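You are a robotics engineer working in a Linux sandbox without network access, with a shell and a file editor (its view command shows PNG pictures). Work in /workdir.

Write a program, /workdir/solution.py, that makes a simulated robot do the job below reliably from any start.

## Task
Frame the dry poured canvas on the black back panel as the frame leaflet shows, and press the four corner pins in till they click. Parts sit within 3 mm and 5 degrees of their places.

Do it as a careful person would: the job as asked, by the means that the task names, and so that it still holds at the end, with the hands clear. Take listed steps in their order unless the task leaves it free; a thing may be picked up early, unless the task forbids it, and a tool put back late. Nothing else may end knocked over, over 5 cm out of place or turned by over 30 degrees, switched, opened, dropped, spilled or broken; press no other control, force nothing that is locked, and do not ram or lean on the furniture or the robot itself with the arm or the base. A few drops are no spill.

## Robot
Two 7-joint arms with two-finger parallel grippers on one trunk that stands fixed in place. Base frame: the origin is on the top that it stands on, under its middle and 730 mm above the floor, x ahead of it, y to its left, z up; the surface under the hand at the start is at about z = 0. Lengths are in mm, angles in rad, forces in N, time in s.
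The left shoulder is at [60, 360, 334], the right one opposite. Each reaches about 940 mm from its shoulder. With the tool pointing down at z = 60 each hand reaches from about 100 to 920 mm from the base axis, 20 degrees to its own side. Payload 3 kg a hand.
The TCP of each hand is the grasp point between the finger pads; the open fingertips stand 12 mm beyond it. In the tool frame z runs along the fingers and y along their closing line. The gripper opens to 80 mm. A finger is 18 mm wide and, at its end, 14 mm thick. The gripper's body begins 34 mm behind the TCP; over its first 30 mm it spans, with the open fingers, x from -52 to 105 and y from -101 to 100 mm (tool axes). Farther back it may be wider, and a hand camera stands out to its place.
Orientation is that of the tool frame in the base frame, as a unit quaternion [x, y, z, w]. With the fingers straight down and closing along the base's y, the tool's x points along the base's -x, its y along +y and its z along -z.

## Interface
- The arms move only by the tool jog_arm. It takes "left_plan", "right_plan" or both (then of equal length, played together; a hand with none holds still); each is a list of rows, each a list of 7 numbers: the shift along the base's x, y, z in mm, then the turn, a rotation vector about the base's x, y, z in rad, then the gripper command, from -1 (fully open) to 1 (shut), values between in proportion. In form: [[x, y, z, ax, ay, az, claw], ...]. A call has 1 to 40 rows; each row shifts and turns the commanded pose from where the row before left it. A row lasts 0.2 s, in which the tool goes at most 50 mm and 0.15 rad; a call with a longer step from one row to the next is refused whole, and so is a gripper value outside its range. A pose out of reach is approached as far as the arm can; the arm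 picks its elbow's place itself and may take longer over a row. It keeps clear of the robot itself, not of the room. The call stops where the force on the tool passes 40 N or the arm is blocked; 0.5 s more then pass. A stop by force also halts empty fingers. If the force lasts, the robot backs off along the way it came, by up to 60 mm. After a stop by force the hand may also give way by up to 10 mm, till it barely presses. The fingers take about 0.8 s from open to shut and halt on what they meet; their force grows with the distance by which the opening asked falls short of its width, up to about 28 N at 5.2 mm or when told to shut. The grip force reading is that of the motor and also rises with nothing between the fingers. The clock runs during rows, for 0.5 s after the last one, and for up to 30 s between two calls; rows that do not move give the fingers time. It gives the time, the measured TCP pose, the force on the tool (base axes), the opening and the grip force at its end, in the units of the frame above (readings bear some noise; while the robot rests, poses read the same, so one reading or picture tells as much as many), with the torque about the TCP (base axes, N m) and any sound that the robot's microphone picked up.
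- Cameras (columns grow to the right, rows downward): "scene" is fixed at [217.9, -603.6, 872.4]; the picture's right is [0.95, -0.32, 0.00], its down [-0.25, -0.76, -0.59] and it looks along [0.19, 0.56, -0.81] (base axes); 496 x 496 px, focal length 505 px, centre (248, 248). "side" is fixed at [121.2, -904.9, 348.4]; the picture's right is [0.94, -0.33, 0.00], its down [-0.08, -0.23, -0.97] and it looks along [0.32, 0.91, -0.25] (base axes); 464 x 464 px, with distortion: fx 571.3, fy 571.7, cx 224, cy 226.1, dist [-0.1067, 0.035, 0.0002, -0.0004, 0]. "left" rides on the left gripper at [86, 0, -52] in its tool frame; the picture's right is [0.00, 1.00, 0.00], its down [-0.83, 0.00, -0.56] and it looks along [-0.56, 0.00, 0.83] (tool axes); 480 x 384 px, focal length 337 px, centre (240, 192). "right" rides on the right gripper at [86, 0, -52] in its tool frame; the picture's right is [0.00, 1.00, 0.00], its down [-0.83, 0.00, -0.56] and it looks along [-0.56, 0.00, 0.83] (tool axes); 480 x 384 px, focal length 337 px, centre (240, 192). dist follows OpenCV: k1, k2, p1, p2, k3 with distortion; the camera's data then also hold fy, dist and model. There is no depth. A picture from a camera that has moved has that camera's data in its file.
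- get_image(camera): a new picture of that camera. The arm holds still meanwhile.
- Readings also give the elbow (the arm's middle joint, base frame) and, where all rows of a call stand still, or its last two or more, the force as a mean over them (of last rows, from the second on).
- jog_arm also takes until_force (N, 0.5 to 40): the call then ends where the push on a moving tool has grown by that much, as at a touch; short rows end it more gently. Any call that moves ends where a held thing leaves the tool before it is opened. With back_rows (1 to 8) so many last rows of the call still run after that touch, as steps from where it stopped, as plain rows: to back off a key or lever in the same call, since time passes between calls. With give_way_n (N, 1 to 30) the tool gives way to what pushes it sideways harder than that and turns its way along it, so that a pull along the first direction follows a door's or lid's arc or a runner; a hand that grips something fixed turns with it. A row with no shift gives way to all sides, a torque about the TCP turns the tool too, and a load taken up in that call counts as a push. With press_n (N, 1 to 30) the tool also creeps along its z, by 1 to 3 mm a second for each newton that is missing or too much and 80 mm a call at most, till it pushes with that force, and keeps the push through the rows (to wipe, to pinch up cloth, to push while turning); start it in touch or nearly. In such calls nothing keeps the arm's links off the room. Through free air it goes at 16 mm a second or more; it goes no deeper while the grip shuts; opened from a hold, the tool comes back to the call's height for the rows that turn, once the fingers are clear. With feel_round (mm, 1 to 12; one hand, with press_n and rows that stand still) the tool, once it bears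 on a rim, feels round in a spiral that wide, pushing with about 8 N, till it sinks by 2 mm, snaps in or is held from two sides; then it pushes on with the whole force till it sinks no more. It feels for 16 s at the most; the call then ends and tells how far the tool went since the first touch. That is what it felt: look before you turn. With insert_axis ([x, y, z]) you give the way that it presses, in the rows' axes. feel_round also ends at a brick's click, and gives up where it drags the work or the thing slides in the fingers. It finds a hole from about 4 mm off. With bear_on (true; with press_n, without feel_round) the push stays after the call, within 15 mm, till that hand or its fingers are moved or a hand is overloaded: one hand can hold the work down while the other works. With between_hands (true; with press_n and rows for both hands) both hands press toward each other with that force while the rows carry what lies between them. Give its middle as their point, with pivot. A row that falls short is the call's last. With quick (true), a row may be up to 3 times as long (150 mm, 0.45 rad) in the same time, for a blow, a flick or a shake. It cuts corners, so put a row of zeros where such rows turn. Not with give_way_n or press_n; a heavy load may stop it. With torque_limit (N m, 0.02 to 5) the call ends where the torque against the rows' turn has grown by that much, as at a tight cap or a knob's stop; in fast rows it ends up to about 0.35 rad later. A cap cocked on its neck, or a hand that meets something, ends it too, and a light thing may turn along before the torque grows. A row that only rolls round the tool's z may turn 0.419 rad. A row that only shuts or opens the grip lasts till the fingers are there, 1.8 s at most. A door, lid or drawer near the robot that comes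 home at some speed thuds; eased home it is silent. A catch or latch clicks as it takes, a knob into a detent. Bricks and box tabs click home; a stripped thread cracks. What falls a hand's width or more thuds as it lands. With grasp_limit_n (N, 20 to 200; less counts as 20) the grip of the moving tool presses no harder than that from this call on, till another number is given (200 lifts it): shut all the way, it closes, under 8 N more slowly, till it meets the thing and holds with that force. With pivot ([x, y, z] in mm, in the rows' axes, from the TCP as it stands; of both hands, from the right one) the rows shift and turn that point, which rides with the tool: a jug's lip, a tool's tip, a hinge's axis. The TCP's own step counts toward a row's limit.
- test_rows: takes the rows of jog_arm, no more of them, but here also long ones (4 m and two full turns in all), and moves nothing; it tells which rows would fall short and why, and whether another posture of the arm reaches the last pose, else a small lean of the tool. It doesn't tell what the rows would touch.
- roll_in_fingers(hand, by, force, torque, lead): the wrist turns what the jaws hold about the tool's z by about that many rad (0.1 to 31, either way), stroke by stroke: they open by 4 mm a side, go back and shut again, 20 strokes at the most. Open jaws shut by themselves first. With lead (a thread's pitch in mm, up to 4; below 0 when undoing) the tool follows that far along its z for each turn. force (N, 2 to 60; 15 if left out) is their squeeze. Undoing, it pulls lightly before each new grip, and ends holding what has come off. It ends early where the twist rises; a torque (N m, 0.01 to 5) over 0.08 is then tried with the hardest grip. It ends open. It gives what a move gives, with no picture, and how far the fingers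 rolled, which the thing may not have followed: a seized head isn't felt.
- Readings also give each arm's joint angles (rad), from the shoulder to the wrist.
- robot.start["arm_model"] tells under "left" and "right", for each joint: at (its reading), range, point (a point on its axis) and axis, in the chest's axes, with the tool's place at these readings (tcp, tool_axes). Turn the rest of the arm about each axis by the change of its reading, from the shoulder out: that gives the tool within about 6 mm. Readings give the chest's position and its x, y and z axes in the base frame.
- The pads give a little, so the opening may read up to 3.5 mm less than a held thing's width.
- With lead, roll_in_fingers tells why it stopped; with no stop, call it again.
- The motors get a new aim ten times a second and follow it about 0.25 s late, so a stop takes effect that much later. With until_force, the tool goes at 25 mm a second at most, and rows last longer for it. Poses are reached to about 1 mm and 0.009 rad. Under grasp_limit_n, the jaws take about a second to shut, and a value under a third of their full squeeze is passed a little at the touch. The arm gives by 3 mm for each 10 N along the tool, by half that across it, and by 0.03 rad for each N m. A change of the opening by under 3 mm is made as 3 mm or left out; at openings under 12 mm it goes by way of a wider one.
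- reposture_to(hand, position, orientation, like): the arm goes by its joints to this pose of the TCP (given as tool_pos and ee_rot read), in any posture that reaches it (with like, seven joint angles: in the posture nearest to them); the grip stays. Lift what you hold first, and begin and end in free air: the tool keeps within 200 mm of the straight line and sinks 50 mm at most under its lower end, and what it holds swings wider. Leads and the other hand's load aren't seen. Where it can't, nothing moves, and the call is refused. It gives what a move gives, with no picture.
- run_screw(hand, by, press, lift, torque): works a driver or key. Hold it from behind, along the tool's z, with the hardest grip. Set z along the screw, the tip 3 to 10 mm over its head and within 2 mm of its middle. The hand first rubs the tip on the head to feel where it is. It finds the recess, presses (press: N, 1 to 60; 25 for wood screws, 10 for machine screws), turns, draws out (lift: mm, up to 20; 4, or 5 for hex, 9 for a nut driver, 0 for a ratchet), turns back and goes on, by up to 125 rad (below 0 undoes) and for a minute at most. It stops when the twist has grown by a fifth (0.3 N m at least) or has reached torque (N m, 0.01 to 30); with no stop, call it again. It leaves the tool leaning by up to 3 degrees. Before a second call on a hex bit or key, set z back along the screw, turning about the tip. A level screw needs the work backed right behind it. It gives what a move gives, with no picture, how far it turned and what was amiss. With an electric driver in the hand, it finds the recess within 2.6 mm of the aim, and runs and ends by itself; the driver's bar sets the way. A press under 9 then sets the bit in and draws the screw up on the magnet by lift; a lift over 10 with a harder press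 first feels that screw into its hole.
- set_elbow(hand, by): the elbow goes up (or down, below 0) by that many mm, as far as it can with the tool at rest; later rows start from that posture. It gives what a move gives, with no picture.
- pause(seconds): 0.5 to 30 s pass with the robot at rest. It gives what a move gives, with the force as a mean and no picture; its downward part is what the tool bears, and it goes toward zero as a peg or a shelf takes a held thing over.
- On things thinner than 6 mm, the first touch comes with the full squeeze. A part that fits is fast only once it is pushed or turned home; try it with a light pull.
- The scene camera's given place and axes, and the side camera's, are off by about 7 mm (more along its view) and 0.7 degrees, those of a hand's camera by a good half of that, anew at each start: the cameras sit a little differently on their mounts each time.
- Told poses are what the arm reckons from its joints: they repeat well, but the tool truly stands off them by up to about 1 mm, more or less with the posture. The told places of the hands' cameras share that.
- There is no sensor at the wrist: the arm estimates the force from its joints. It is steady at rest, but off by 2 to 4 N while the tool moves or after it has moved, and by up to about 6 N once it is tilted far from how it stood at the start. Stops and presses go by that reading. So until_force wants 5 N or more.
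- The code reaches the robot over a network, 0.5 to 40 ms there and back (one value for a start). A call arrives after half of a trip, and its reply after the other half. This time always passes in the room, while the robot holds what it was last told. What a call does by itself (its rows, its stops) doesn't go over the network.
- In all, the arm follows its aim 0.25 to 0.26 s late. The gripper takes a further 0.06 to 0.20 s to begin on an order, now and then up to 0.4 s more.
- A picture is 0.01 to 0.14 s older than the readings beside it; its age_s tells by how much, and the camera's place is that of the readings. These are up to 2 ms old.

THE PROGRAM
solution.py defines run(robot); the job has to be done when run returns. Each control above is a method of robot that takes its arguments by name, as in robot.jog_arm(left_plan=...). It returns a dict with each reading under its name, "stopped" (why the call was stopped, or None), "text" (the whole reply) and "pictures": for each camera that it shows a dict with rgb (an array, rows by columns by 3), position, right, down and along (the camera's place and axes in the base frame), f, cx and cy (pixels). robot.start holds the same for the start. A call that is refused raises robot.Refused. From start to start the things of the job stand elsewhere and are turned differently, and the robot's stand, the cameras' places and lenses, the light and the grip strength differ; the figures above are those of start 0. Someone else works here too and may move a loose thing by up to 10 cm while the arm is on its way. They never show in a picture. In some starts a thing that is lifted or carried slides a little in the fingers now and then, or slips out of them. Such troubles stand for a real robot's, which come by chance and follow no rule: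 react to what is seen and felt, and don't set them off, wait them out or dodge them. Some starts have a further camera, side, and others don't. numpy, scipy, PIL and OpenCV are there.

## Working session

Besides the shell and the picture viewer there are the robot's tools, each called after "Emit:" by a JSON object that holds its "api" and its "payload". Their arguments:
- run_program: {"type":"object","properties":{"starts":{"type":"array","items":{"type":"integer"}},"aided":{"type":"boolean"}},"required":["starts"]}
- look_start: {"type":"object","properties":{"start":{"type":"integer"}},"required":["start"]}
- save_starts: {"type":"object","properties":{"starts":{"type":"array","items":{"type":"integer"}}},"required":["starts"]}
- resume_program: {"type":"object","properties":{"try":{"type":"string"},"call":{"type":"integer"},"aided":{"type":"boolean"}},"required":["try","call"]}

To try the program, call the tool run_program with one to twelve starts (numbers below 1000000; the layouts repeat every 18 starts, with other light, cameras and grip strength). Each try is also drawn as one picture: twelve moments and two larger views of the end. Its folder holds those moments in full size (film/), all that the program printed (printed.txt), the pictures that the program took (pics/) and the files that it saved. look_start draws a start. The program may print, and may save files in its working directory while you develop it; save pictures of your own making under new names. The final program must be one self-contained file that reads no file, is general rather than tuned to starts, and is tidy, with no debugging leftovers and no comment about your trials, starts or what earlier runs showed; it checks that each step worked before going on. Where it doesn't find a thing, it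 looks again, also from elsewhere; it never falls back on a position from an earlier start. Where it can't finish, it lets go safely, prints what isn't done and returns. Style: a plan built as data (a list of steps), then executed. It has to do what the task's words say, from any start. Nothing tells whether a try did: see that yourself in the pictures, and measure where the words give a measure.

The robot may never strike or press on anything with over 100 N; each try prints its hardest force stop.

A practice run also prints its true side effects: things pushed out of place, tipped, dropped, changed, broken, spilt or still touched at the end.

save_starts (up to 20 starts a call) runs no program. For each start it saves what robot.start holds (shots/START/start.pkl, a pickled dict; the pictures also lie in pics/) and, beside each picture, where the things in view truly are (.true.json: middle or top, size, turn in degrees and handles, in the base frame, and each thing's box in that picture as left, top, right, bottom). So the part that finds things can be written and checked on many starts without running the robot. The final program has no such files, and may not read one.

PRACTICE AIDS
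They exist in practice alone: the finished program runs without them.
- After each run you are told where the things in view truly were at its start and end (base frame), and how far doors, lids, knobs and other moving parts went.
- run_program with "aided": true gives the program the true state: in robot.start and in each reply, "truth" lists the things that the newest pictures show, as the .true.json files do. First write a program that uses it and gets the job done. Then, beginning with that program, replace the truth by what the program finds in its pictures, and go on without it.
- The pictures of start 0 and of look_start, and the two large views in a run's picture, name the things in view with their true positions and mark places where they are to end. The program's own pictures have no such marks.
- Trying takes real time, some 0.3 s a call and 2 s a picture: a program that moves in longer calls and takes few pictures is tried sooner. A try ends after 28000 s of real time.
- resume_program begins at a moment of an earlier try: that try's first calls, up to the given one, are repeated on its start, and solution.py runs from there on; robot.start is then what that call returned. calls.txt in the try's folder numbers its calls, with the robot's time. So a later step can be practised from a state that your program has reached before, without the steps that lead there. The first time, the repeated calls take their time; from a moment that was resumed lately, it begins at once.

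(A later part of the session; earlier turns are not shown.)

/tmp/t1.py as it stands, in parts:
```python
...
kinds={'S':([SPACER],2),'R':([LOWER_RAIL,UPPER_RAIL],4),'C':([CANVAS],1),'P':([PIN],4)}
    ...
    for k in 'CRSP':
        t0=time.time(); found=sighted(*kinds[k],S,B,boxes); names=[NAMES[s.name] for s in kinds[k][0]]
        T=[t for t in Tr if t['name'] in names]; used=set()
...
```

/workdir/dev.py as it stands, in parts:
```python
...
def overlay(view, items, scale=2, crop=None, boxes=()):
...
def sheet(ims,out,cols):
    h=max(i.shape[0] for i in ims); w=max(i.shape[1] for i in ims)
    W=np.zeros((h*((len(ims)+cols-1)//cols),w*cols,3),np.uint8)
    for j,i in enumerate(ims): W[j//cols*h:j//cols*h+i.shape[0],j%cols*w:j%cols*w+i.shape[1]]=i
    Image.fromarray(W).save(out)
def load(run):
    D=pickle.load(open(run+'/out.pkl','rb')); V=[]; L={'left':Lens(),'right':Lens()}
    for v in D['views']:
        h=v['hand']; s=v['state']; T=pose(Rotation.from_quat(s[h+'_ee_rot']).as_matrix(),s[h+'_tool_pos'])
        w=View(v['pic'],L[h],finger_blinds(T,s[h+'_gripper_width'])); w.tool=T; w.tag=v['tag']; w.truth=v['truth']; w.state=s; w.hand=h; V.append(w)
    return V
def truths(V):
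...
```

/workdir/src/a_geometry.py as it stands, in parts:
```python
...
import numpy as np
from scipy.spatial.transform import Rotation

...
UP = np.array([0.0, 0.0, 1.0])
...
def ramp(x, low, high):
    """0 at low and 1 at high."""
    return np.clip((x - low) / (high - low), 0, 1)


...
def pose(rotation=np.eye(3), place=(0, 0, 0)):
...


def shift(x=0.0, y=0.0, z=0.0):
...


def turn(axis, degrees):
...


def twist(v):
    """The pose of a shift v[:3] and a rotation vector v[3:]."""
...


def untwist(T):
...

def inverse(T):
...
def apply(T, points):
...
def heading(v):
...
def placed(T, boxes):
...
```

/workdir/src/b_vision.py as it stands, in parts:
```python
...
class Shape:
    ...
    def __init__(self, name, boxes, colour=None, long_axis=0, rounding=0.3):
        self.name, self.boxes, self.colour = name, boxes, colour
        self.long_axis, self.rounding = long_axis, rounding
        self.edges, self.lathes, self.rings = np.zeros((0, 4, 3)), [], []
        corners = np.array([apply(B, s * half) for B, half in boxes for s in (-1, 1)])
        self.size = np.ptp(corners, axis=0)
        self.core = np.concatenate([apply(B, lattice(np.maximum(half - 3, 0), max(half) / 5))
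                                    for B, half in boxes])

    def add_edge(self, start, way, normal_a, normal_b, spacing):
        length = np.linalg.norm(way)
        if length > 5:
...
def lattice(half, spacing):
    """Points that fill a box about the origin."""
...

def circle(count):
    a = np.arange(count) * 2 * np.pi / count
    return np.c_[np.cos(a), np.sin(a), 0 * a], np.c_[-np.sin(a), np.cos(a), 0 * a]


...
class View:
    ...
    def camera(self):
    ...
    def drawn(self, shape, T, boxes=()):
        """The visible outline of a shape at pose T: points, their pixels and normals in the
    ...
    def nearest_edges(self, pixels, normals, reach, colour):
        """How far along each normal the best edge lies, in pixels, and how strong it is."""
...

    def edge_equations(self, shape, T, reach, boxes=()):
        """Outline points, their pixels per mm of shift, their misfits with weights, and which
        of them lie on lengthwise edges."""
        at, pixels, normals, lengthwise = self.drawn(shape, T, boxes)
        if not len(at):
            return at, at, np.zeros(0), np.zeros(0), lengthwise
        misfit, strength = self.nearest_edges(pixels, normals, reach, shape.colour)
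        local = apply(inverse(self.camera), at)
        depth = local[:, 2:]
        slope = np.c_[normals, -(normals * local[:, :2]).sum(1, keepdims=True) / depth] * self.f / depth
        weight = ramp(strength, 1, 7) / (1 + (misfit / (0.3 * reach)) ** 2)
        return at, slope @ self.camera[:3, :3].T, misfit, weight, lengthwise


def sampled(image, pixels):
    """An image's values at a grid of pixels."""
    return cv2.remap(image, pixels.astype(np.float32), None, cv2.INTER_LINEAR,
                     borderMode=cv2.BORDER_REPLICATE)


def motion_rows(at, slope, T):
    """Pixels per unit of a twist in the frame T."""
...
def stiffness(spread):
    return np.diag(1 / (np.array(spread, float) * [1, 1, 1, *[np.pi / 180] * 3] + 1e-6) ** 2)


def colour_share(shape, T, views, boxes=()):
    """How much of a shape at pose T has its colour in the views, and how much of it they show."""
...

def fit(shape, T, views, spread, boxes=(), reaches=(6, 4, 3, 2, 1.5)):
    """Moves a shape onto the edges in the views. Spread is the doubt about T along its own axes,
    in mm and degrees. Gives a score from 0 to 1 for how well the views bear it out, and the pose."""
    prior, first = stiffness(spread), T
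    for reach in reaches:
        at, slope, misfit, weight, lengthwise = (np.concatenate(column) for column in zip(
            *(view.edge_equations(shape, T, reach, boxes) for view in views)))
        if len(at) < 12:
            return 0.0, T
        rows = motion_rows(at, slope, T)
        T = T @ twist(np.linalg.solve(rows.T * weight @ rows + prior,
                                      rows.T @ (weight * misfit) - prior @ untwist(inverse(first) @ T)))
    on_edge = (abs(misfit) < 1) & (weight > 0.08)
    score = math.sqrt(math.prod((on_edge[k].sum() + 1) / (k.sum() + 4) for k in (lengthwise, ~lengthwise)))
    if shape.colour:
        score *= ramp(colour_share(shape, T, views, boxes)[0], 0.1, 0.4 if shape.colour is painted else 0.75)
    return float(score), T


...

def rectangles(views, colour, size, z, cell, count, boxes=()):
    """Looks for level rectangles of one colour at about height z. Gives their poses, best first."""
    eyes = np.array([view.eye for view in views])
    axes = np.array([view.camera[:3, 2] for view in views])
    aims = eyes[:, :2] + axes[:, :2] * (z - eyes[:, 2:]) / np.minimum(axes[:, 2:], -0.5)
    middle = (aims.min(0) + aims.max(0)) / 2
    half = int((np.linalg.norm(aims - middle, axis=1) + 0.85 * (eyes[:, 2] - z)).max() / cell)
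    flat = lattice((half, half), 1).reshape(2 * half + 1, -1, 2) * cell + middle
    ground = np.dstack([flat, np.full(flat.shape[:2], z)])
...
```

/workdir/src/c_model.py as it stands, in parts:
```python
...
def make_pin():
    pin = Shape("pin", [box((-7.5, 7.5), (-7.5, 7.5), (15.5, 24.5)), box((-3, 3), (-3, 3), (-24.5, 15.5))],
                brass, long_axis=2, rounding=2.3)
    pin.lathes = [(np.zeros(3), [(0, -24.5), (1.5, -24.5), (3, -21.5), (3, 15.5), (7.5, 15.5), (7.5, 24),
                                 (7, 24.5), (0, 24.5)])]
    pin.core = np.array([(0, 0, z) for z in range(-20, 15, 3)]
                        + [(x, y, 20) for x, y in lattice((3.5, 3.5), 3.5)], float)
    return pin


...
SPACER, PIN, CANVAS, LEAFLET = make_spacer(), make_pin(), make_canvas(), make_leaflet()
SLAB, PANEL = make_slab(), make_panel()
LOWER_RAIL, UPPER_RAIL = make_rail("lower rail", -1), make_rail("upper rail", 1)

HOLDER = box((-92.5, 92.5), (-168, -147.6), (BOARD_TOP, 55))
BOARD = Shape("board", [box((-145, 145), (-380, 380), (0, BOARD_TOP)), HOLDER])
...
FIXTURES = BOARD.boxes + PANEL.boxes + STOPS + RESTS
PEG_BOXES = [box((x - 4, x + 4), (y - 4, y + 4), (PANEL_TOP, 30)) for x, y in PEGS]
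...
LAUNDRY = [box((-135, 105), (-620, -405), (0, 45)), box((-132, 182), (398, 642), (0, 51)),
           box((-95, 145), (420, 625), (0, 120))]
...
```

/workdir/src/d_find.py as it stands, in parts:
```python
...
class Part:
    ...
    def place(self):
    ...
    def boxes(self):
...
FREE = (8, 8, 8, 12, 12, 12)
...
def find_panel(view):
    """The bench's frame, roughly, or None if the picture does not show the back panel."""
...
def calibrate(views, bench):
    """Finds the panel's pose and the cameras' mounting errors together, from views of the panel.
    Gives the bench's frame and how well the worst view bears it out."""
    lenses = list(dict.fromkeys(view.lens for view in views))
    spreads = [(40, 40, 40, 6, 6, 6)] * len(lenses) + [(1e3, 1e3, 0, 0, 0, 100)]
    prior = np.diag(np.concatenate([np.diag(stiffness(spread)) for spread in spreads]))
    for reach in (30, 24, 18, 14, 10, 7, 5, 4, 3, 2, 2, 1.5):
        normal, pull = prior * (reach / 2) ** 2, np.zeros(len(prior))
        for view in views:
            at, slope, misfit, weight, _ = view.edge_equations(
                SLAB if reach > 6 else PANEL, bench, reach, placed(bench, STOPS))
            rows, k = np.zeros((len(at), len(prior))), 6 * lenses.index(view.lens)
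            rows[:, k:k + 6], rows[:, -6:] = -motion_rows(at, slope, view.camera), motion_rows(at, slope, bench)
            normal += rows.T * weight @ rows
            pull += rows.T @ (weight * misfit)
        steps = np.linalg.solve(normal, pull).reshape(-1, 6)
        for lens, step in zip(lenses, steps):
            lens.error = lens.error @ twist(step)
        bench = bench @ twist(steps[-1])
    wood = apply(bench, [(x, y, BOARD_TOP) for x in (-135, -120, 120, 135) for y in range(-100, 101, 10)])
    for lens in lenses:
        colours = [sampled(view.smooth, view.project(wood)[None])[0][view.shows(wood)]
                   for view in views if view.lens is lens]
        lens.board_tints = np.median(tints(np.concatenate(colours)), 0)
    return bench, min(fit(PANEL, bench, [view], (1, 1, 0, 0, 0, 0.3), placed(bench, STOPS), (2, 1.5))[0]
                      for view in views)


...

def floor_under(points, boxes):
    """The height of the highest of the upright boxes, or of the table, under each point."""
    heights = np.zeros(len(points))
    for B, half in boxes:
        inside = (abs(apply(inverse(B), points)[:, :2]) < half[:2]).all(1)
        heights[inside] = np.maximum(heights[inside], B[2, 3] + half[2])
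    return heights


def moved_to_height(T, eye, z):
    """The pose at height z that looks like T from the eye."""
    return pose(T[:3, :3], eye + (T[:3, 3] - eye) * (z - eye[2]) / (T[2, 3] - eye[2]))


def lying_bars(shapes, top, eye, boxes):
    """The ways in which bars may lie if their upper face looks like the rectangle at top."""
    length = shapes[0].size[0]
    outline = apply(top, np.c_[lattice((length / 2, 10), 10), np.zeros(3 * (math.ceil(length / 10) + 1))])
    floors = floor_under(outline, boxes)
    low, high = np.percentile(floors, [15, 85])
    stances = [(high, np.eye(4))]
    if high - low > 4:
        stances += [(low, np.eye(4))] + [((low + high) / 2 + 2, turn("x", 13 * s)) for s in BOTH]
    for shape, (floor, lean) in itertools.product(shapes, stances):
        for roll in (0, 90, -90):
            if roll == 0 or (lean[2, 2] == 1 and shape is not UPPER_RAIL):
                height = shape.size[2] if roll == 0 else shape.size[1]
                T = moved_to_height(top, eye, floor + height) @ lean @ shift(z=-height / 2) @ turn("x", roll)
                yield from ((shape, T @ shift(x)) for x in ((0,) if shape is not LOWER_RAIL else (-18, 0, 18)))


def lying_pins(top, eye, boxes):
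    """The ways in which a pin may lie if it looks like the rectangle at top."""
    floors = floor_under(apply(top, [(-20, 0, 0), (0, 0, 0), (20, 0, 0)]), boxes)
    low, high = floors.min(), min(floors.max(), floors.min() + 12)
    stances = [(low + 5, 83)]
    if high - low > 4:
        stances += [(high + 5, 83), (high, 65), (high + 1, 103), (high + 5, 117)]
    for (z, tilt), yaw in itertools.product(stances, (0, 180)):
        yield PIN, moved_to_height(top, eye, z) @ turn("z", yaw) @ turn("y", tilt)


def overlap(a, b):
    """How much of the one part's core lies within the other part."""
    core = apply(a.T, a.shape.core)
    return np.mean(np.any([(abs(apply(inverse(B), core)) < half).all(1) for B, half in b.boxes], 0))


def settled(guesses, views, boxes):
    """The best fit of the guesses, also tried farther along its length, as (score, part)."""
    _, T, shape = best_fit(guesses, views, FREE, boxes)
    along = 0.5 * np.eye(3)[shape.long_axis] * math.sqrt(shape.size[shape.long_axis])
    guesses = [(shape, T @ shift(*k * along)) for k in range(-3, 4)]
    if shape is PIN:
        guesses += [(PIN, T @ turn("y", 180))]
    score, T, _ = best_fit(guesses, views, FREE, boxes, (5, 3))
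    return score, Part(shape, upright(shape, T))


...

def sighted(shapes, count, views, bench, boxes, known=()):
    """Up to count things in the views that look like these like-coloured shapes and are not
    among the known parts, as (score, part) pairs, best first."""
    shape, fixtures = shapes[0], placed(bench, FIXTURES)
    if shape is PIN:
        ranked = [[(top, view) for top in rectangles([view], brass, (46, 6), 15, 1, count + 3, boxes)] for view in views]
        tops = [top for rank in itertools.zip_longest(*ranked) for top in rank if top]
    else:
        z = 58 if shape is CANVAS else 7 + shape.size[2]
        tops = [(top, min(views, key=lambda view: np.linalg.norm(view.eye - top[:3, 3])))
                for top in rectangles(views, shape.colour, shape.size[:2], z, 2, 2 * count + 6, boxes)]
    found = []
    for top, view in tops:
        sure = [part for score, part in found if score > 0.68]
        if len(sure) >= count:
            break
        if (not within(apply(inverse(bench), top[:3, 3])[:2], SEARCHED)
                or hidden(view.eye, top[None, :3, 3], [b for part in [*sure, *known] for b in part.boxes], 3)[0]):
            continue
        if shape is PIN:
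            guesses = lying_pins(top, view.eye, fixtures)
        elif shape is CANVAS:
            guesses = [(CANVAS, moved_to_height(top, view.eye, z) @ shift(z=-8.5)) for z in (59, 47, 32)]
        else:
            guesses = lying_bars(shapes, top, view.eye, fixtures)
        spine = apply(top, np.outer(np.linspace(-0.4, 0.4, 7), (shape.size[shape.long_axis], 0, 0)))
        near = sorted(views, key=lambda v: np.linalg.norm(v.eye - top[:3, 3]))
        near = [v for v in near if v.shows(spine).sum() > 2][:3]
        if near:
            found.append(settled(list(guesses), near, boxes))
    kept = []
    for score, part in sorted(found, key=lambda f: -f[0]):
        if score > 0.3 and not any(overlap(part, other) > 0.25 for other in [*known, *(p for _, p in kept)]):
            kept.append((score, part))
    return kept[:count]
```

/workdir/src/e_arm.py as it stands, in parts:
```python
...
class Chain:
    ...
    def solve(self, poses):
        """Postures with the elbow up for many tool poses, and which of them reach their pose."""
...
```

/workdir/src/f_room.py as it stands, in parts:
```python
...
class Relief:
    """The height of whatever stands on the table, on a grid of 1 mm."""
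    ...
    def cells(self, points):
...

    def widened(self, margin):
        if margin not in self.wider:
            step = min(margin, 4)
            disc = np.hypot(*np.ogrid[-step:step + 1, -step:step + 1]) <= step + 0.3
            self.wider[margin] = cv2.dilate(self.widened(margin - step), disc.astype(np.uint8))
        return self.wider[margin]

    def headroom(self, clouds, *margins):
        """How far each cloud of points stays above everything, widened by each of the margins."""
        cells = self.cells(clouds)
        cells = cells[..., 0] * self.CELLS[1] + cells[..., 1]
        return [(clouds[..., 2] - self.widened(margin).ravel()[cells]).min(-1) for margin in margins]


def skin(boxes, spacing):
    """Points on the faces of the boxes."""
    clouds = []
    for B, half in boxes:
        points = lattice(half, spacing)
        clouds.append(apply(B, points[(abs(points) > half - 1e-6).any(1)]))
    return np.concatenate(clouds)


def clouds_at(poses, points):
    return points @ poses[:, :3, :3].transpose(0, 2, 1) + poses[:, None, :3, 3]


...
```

View /workdir/v/a.png

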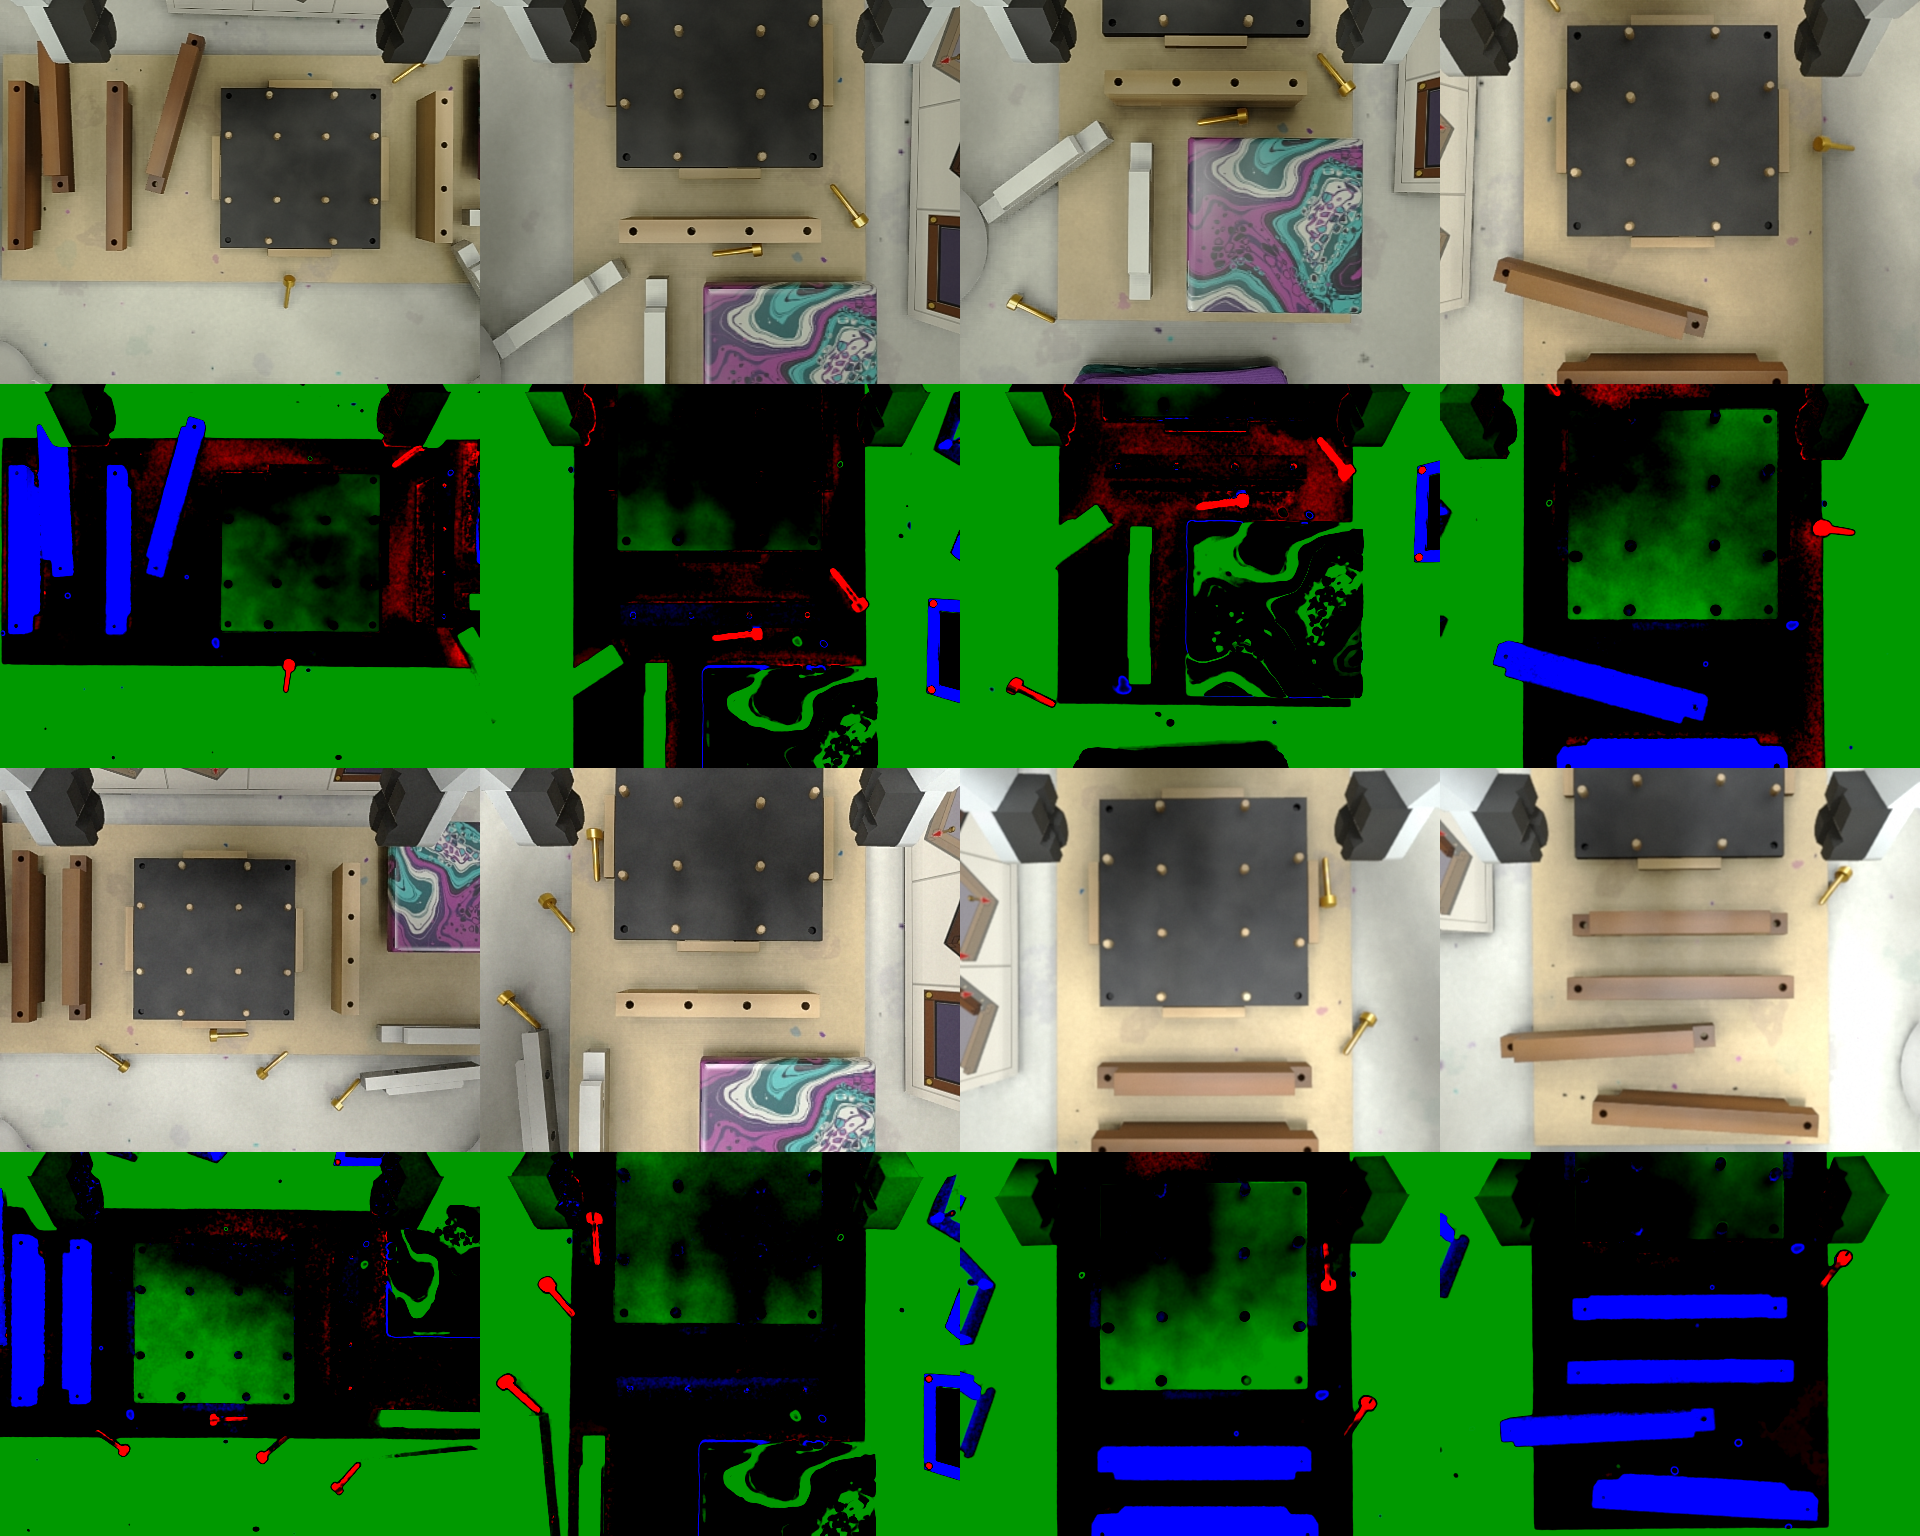

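```bash
cd /workdir && python3 - <<'EOF'
s=open('src/b_vision.py').read()
s=s.replace('''                                    for B, half in boxes])

    def add_edge''','''                                    for B, half in boxes])
        self.skin = skin(boxes, max(8, max(self.size) / 25))

    def add_edge''')
s=s.replace('''def circle(count):''','''def skin(boxes, spacing):
    """Points on the faces of the boxes."""
    clouds = []
    for B, half in boxes:
        points = lattice(half, spacing)
        clouds.append(apply(B, points[(abs(points) > half - 1e-6).any(1)]))
    return np.concatenate(clouds)


def circle(count):''')
a=s.index('def fit('); b=s.index('def rectangles')
s=s[:a]+'''def footing(shape, T, floor):
    """How far a shape hovers over the floor (below 0: sinks into it), and the point that tells."""
    points = apply(T, shape.skin)
    over_low, over_high = (points[:, 2] - floor.under(points, margin) for margin in (-2, 2))
    k = over_low.argmin() if over_low.min() < 0 else over_high.argmin()
    return min(over_low.min(), max(over_high.min(), 0)), points[k]


def fit(shape, T, views, spread, boxes=(), reaches=(6, 4, 3, 2, 1.5), floor=None):
    """Moves a shape onto the edges in the views, and onto the floor if one is given. Spread is the
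    doubt about T along its own axes, in mm and degrees. Gives a score from 0 to 1 for how well
    the views bear it out, and the pose."""
    prior, first = stiffness(spread), T
    for reach in reaches:
        at, slope, misfit, weight, lengthwise = (np.concatenate(column) for column in zip(
            *(view.edge_equations(shape, T, reach, boxes) for view in views)))
        if len(at) < 12:
            return 0.0, T
        rows = motion_rows(at, slope, T)
        normal, pull = rows.T * weight @ rows + prior, rows.T @ (weight * misfit)
        if floor:
            gap, point = footing(shape, T, floor)
            (row,) = motion_rows(point[None], UP[None], T)
            normal, pull = normal + 6 * np.outer(row, row), pull - 6 * row * gap
        T = T @ twist(np.linalg.solve(normal, pull - prior @ untwist(inverse(first) @ T)))
    on_edge = (abs(misfit) < 1) & (weight > 0.08)
    score = math.sqrt(math.prod((on_edge[k].sum() + 1) / (k.sum() + 4) for k in (lengthwise, ~lengthwise)))
    if shape.colour:
        score *= ramp(colour_share(shape, T, views, boxes)[0], 0.1, 0.4 if shape.colour is painted else 0.75)
    if floor:
        score *= ramp(abs(footing(shape, T, floor)[0]), 10, 1.5)
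    return float(score), T


def best_fit(guesses, views, spread, boxes=(), reaches=(8, 5, 3), floor=None):
    """Tries (shape, pose) guesses and refines the likeliest. Gives (score, pose, shape)."""
    tried = sorted(((*fit(shape, T, views, spread, boxes, reaches, floor), shape) for shape, T in guesses),
                   key=lambda t: -t[0])
    return max(((*fit(shape, T, views, spread, boxes, floor=floor), shape) for _, T, shape in tried[:3]),
               key=lambda t: t[0])


'''+s[b:]
open('src/b_vision.py','w').write(s)

s=open('src/c_model.py').read()
s=s.replace('''    return pin
''','''    pin.skin = np.concatenate([r * circle(12)[0] + z * UP for r, z in
                               [(7.5, 24), (7.5, 15.5), (1.5, -24.5), *((3, z) for z in range(-21, 15, 4))]])
    return pin
''')
open('src/c_model.py','w').write(s)

s=open('src/f_room.py').read()
a=s.index('def skin('); b=s.index('def clouds_at')
s=s[:a]+s[b:]
a=s.index('    def widened'); b=s.index('    def headroom')
s=s[:a]+'''    def widened(self, margin):
        """The heights with everything made wider by the margin (below 0: narrower)."""
        if margin not in self.wider:
            step = min(margin, 4)
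            disc = np.hypot(*np.ogrid[-abs(step):abs(step) + 1, -abs(step):abs(step) + 1]) <= abs(step) + 0.3
            spread = cv2.dilate if margin > 0 else cv2.erode
            self.wider[margin] = spread(self.widened(margin - step), disc.astype(np.uint8))
        return self.wider[margin]

    def under(self, points, margin=0):
        return self.widened(margin)[tuple(np.moveaxis(self.cells(points), -1, 0))]

'''+s[b:]
open('src/f_room.py','w').write(s)

s=open('src/d_find.py').read()
a=s.index('def floor_under'); b=s.index('def moved_to_height')
s=s[:a]+s[b:]
s=s.replace('def lying_bars(shapes, top, eye, boxes)','def lying_bars(shapes, top, eye, floor)')
s=s.replace('''    floors = floor_under(outline, boxes)
    low, high = np.percentile(floors, [15, 85])''','''    low, high = np.percentile(floor.under(outline), [15, 85])''')
s=s.replace("for shape, (floor, lean) in","for shape, (foot, lean) in").replace("eye, floor + height)","eye, foot + height)")
s=s.replace('def lying_pins(top, eye, boxes)','def lying_pins(top, eye, floor)')
s=s.replace("floors = floor_under(apply(top, [(-20, 0, 0), (0, 0, 0), (20, 0, 0)]), boxes)","floors = floor.under(apply(top, [(-20, 0, 0), (0, 0, 0), (20, 0, 0)]))")
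s=s.replace("def settled(guesses, views, boxes)","def settled(guesses, views, boxes, floor)")
s=s.replace("best_fit(guesses, views, FREE, boxes)","best_fit(guesses, views, FREE, boxes, floor=floor)").replace("best_fit(guesses, views, FREE, boxes, (5, 3))","best_fit(guesses, views, FREE, boxes, (5, 3), floor)")
s=s.replace("def sighted(shapes, count, views, bench, boxes, known=())","def sighted(shapes, count, views, bench, boxes, floor, known=())")
s=s.replace("shape, fixtures = shapes[0], placed(bench, FIXTURES)","shape = shapes[0]").replace("view.eye, fixtures)","view.eye, floor)").replace("settled(list(guesses), near, boxes)","settled(list(guesses), near, boxes, floor)")
open('src/d_find.py','w').write(s)
s=open('/tmp/t1.py').read()
s=s.replace("sighted(*kinds[k],S,B,boxes)","sighted(*kinds[k],S,B,boxes,Relief(boxes+placed(B,PEG_BOXES)))")
open('/tmp/t1.py','w').write(s)
EOF
export OMP_NUM_THREADS=1 OPENBLAS_NUM_THREADS=1; (python3 /tmp/t1.py 0 > /tmp/o0 2>&1 & python3 /tmp/t1.py 1 > /tmp/o1 2>&1; wait); sort /tmp/o0 /tmp/o1
```

```text
180 C0.86/1.4 4s R0.94/1.2 R0.91/1.0 R0.87/0.8 R0.77/1.8 14s S0.80/1.1 S0.68/0.9 13s P0.74/1.5 P0.68/0.9 P0.65/1.0 P0.65/1.4 30s
181 C0.76/1.2 5s R0.84/1.9 R0.73/1.4 R0.68/1.8 R0.46!(3) 22s S0.75/1.1 S0.66!(659) MISS[ -60.2 -280.2   25. ] 13s P0.85/2.7 P0.61!(5) P0.59!(5) P0.54/1.7 49s
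182 C0.79/0.8 4s R0.93/1.3 R0.93/1.4 R0.91/1.2 R0.90/0.8 11s S0.81/1.6 S0.71/0.3 6s P0.70/1.9 P0.69/3.0 P0.62/0.6 P0.61/1.3 41s
183 C0.91/1.3 4s R0.88/0.1 R0.84/0.9 R0.76/0.8 R0.65/2.7 17s S0.89/1.2 S0.83/1.2 7s P0.78/1.3 P0.72/1.7 P0.72/1.5 P0.65/1.2 11s
184 C0.90/1.0 3s R0.85/1.5 R0.84/1.2 R0.78/1.4 R0.76/1.1 12s S0.92/1.3 S0.85/1.3 7s P0.83/2.9 P0.77/2.4 P0.75/1.0 P0.71/1.7 14s
185 C0.91/1.2 3s R0.88/1.2 R0.86/0.5 R0.85/0.4 R0.85/1.4 11s S0.82/1.4 S0.79/1.3 5s P0.87/1.7 P0.80/1.2 P0.73/1.8 MISS[124.8  34.5  21. ] 9s
188 C0.85/0.4 3s R0.82/1.0 R0.82/0.4 R0.77/2.3 R0.72/0.5 9s S0.81/2.3 S0.75/1.4 5s P0.72/1.2 P0.70/2.1 MISS[-149.6  128.8   13. ] MISS[-156.6  -75.2   12. ] 9s
189 C0.81/1.3 4s R0.94/1.5 R0.94/1.4 R0.92/1.4 R0.86/1.0 9s S0.79/1.1 S0.78/1.2 5s P0.75/0.9 P0.73/1.7 P0.72/2.2 P0.71/2.4 15s
190 C0.80/1.4 4s R0.91/1.5 R0.90/1.5 R0.89/1.2 R0.88/1.4 12s S0.86/1.6 S0.85/1.5 7s P0.80/1.4 P0.78/1.1 P0.72/1.7 P0.56/2.9 20s
192 C0.83/0.9 4s R0.93/0.7 R0.93/0.6 R0.90/1.3 R0.85/0.7 12s S0.88/1.9 S0.86/0.6 7s P0.91/1.0 P0.88/1.0 P0.81/0.6 P0.80/0.4 15s
194 C0.82/0.8 4s R0.94/1.0 R0.90/1.5 R0.89/1.4 R0.73/1.7 11s S0.85/0.9 S0.84/1.0 6s P0.77/3.0 P0.75/1.0 P0.68/1.6 P0.61/2.2 19s
197 C0.93/1.7 4s R0.83/2.1 R0.81/2.2 R0.79/1.7 R0.77/1.7 13s S0.86/1.8 S0.83/1.7 6s P0.84/1.7 P0.83/0.7 P0.82/1.6 P0.73/1.6 13s
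198 C0.76/0.9 4s R0.88/0.7 R0.87/0.7 R0.86/0.6 R0.82/0.6 15s S0.79/0.9 S0.74/0.5 7s P0.72/1.1 P0.72/0.7 P0.66/1.6 P0.63/2.1 34s
```

```bash
cd /workdir && python3 - <<'EOF'
s=open('src/d_find.py').read()
a=s.index("        if near:\n            found.append(settled")
s=s[:a]+'''        if near:
            found = distinct([*found, settled(list(guesses), near, boxes, floor)], known)
    return found[:count]


def distinct(found, known):
    """The best of those (score, part) pairs that claim the same place."""
    kept = []
    for score, part in sorted(found, key=lambda f: -f[0]):
        if score > 0.3 and not any(overlap(part, other) > 0.25 for other in [*known, *(p for _, p in kept)]):
            kept.append((score, part))
    return kept
'''
s=s.replace("(abs(apply(inverse(B), core)) < half).all(1)","(abs(apply(inverse(B), core)) < half + 2).all(1)")
open('src/d_find.py','w').write(s)
EOF
cat > /tmp/t4.py <<'EOF'
exec(open('/workdir/dev.py').read())
V=load('runs/007_start181'); Tr=truths(V)
B,q=calibrate([v for v in V if v.tag=='cal'],find_panel(V[0]))
S=[v for v in V if v.tag in('first','survey')]
boxes=placed(B,FIXTURES+LAUNDRY)+placed(B@shift(60,-280,50.5),CANVAS.boxes)
for T in rectangles(S,white,(148,20),32,2,10,boxes): print(apply(inverse(B),T[:3,3]),heading(T[:3,0]))
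items=[(SPACER,B@shift(-60,-280,24.5)@turn('z',90)),(UPPER_RAIL,B@shift(0,223,29)),(UPPER_RAIL,B@shift(0,339,29)),(PANEL,B),(BOARD,B)]
for sh,T in items[:3]:
    for v in S:
        sc,T2=fit(sh,T,[v],(5,5,0,0,0,3),boxes)
        if sc>0.2: print(sh.name,v.hand,'%.2f'%sc,T2[:3,3]-T[:3,3])
sheet([overlay(v,items,scale=1.8,boxes=boxes) for v in (S[0],S[2],S[3],S[5])],'v/a.png',2)
EOF
rm -f v/a.png; python3 /tmp/t4.py
```

```text
[ -58.4 -280.4   32. ] 91.21621704101562
[-152.6 -236.9   32. ] 33.783782958984375
[-49.7 387.6  32. ] 0.0
[ 183.1 -175.2   32. ] 91.21621704101562
[186.1  32.8  32. ] 101.35134887695312
[ 54.3 388.1  32. ] 0.0
[184.3 -13.2  32. ] 77.70270538330078
[178.6 -71.3  32. ] 101.35134887695312
[-107.7  387.3   32. ] 0.0
[ 173.1 -177.3   32. ] 101.35134887695312
spacer right 0.58 [-0.2 -1.6  0. ]
spacer right 0.84 [-1.3 -1.7 -0. ]
spacer right 0.80 [0.8 0.1 0. ]
spacer right 0.87 [ 1.3 -1.3  0. ]
upper rail right 0.95 [-0.2 -1.7  0. ]
upper rail left 0.88 [ 0.1  0.5 -0. ]
upper rail left 0.81 [-0.3  0.4 -0. ]
upper rail left 0.94 [-0.4 -1.   0. ]
upper rail right 0.91 [-0.  -2.3  0. ]
upper rail left 0.95 [-0.2  0.1 -0. ]
upper rail left 0.88 [-0.2 -0.7  0. ]
```

View /workdir/v/a.png

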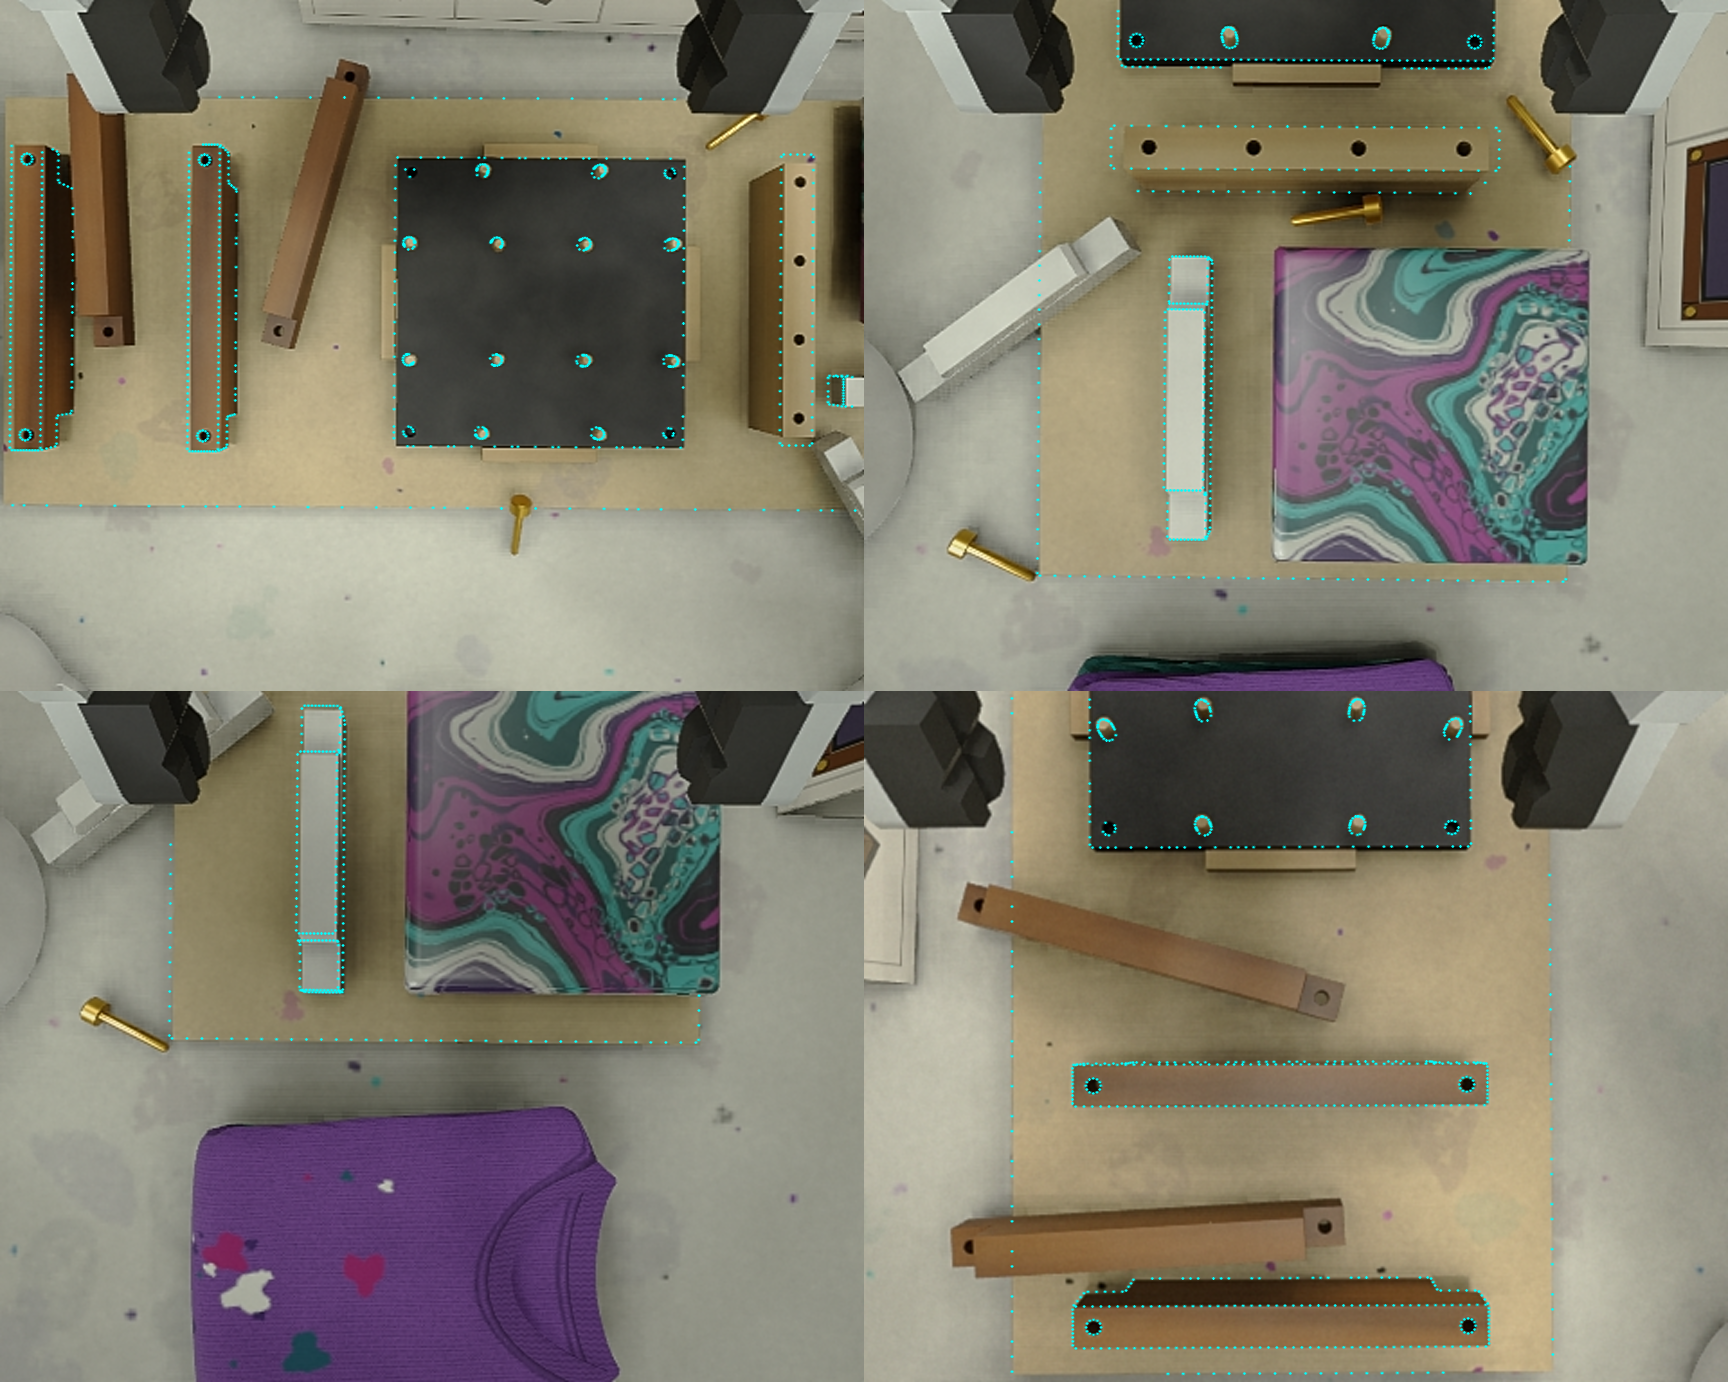

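```bash
cd /workdir && python3 - <<'EOF'
s=open('src/b_vision.py').read()
a=s.index('    def edge_equations'); b=s.index('def sampled')
s=s[:a]+'''    def edge_equations(self, shape, T, reach, boxes=(), drift=(0, 0)):
        """Outline points, their pixels per mm of shift, their misfits with weights, their normals
        and which of them lie on lengthwise edges, with the outline moved by drift pixels."""
        at, pixels, normals, lengthwise = self.drawn(shape, T, boxes)
        if not len(at):
            return at, at, np.zeros(0), np.zeros(0), normals, lengthwise
        misfit, strength = self.nearest_edges(pixels + drift, normals, reach, shape.colour)
        local = apply(inverse(self.camera), at)
        depth = local[:, 2:]
        slope = np.c_[normals, -(normals * local[:, :2]).sum(1, keepdims=True) / depth] * self.f / depth
        weight = ramp(strength, 1, 7) / (1 + (misfit / (0.3 * reach)) ** 2)
        return at, slope @ self.camera[:3, :3].T, misfit, weight, normals, lengthwise


'''+s[b:]
a=s.index('def fit('); b=s.index('    on_edge =')
s=s[:a]+'''def fit(shape, T, views, spread, boxes=(), reaches=(6, 4, 3, 2, 1.5), floor=None):
    """Moves a shape onto the edges in the views, and onto the floor if one is given. Spread is the
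    doubt about T along its own axes, in mm and degrees; the views may disagree by a pixel or two.
    Gives a score from 0 to 1 for how well the views bear it out, and the pose."""
    first, drifts = T, np.zeros((len(views), 2))
    prior = np.r_[stiffness(spread), np.full(drifts.size, 5.0 if len(views) > 1 else 1e6)]
    for reach in reaches:
        found = [view.edge_equations(shape, T, reach, boxes, drift) for view, drift in zip(views, drifts)]
        at, slope, misfit, weight, normals, lengthwise = zip(*found)
        at, slope, misfit, weight, lengthwise = map(np.concatenate, (at, slope, misfit, weight, lengthwise))
        if len(at) < 12:
            return 0.0, T
        rows = np.c_[motion_rows(at, slope, T), block_diag(*normals)]
        normal = rows.T * weight @ rows + np.diag(prior)
        pull = rows.T @ (weight * misfit) - prior * np.r_[untwist(inverse(first) @ T), drifts.ravel()]
        if floor:
            gap, point = footing(shape, T, floor)
            (row,) = motion_rows(point[None], UP[None], T)
            normal[:6, :6] += 6 * np.outer(row, row)
            pull[:6] -= 6 * row * gap
        step = np.linalg.solve(normal, pull)
        T, drifts = T @ twist(step[:6]), drifts + step[6:].reshape(-1, 2)
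'''+s[b:]
s=s.replace("    return np.diag(1 / (np.array(spread, float) * [1, 1, 1, *[np.pi / 180] * 3] + 1e-6) ** 2)","    return 1 / (np.array(spread, float) * [1, 1, 1, *[np.pi / 180] * 3] + 1e-6) ** 2")
open('src/b_vision.py','w').write(s)
s=open('src/d_find.py').read()
s=s.replace("np.concatenate([np.diag(stiffness(spread)) for spread in spreads])","np.concatenate([stiffness(spread) for spread in spreads])").replace("weight, _ = view.edge_equations","weight, *_ = view.edge_equations")
open('src/d_find.py','w').write(s)
s=open('src/a_geometry.py').read()
s=s.replace("from scipy.spatial","from scipy.linalg import block_diag\nfrom scipy.spatial")
open('src/a_geometry.py','w').write(s)
s=open('src/c_model.py').read()
s=s.replace("(-92.5, 92.5)","(-87.5, 87.5)")
open('src/c_model.py','w').write(s)
EOF
export OMP_NUM_THREADS=1 OPENBLAS_NUM_THREADS=1; (python3 /tmp/t1.py 0 > /tmp/o0 2>&1 & python3 /tmp/t1.py 1 > /tmp/o1 2>&1; wait); sort /tmp/o0 /tmp/o1
cat > /tmp/t4.py <<'EOF'
exec(open('/workdir/dev.py').read())
ims=[]
for run in sorted(glob.glob('runs/007_*'))[::2]:
    V=load(run)
    B,q=calibrate([v for v in V if v.tag=='cal'],find_panel(V[0]))
    v=[v for v in V if v.tag=='survey'][0]
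    ims.append(overlay(v,[(BOARD,B)],scale=2)[380:560,180:780])
sheet(ims,'v/a.png',2)
EOF
rm -f v/a.png; python3 /tmp/t4.py
```

```text
180 C0.88/1.5 5s R0.94/1.2 R0.92/1.0 R0.87/0.8 R0.63/2.5 21s S0.89/1.1 S0.88/1.2 6s P0.79/1.1 P0.74/0.9 P0.73/1.5 P0.69/1.2 15s
181 C0.83/1.6 4s R0.96/1.2 R0.93/1.7 R0.91/1.6 R0.91/1.0 9s S0.87/1.2 S0.73/0.9 7s P0.87/1.4 P0.83!(3) P0.82/1.9 P0.70/1.8 12s
182 C0.87/1.2 3s R0.94/0.9 R0.94/1.4 R0.93/1.3 R0.89/1.2 8s S0.86/1.2 S0.76/0.4 6s P0.75/2.3 P0.70/1.9 P0.69/3.0 P0.68/0.3 37s
183 C0.93/1.2 3s R0.91/0.1 R0.86/0.8 R0.86/0.8 R0.77/2.3 9s S0.88/1.3 S0.83/0.9 5s P0.79/1.4 P0.74/1.3 P0.72/1.7 P0.67/1.3 16s
184 C0.91/0.8 4s R0.94/1.2 R0.92/1.4 R0.89/2.1 R0.88/1.0 15s S0.92/1.8 S0.87/1.0 6s P0.88/1.4 P0.83/2.2 P0.83/1.1 P0.77/0.7 13s
185 C0.92/1.1 3s R0.90/0.7 R0.89/0.6 R0.88/0.5 R0.86/0.3 10s S0.86/1.2 S0.85/1.3 6s P0.86/1.5 P0.84/0.9 P0.79/1.8 P0.78/0.2 20s
188 C0.87/0.3 3s R0.89/0.9 R0.87/0.5 R0.87/0.3 R0.85/0.9 8s S0.88/1.3 S0.76/2.5 5s P0.83/1.6 P0.80/1.1 P0.75/1.6 P0.69/1.9 15s
189 C0.81/1.2 4s R0.93/1.2 R0.92/1.2 R0.91/1.4 R0.86/1.0 9s S0.82/1.3 S0.81/1.2 4s P0.78/0.7 P0.73/2.4 P0.72/1.5 P0.71/2.2 12s
190 C0.82/1.4 4s R0.96/1.4 R0.92/1.2 R0.89/1.3 R0.89/1.3 10s S0.87/1.5 S0.86/1.7 7s P0.81/1.3 P0.77/1.1 P0.73/1.8 P0.63/2.4 17s
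192 C0.84/0.7 3s R0.94/0.6 R0.93/0.7 R0.91/0.8 R0.86/0.9 9s S0.88/1.5 S0.86/0.8 5s P0.90/1.0 P0.87/1.3 P0.83/0.7 P0.80/0.5 10s
194 C0.89/1.0 3s R0.95/1.3 R0.94/1.2 R0.90/0.9 R0.88/1.4 10s S0.87/0.9 S0.84/1.3 6s P0.81/2.3 P0.76/0.8 P0.75/1.2 P0.74/1.3 12s
197 C0.93/1.6 4s R0.96/1.3 R0.92/1.8 R0.91/1.5 R0.88/2.2 12s S0.88/1.8 S0.86/1.7 5s P0.90/2.0 P0.89/1.5 P0.86/1.6 P0.82/0.9 9s
198 C0.81/1.1 4s R0.95/1.1 R0.93/0.9 R0.93/0.6 R0.85/0.5 16s S0.79/0.8 S0.74/0.5 7s P0.74/0.8 P0.70/1.0 P0.69/0.8 P0.63/1.6 18s
```

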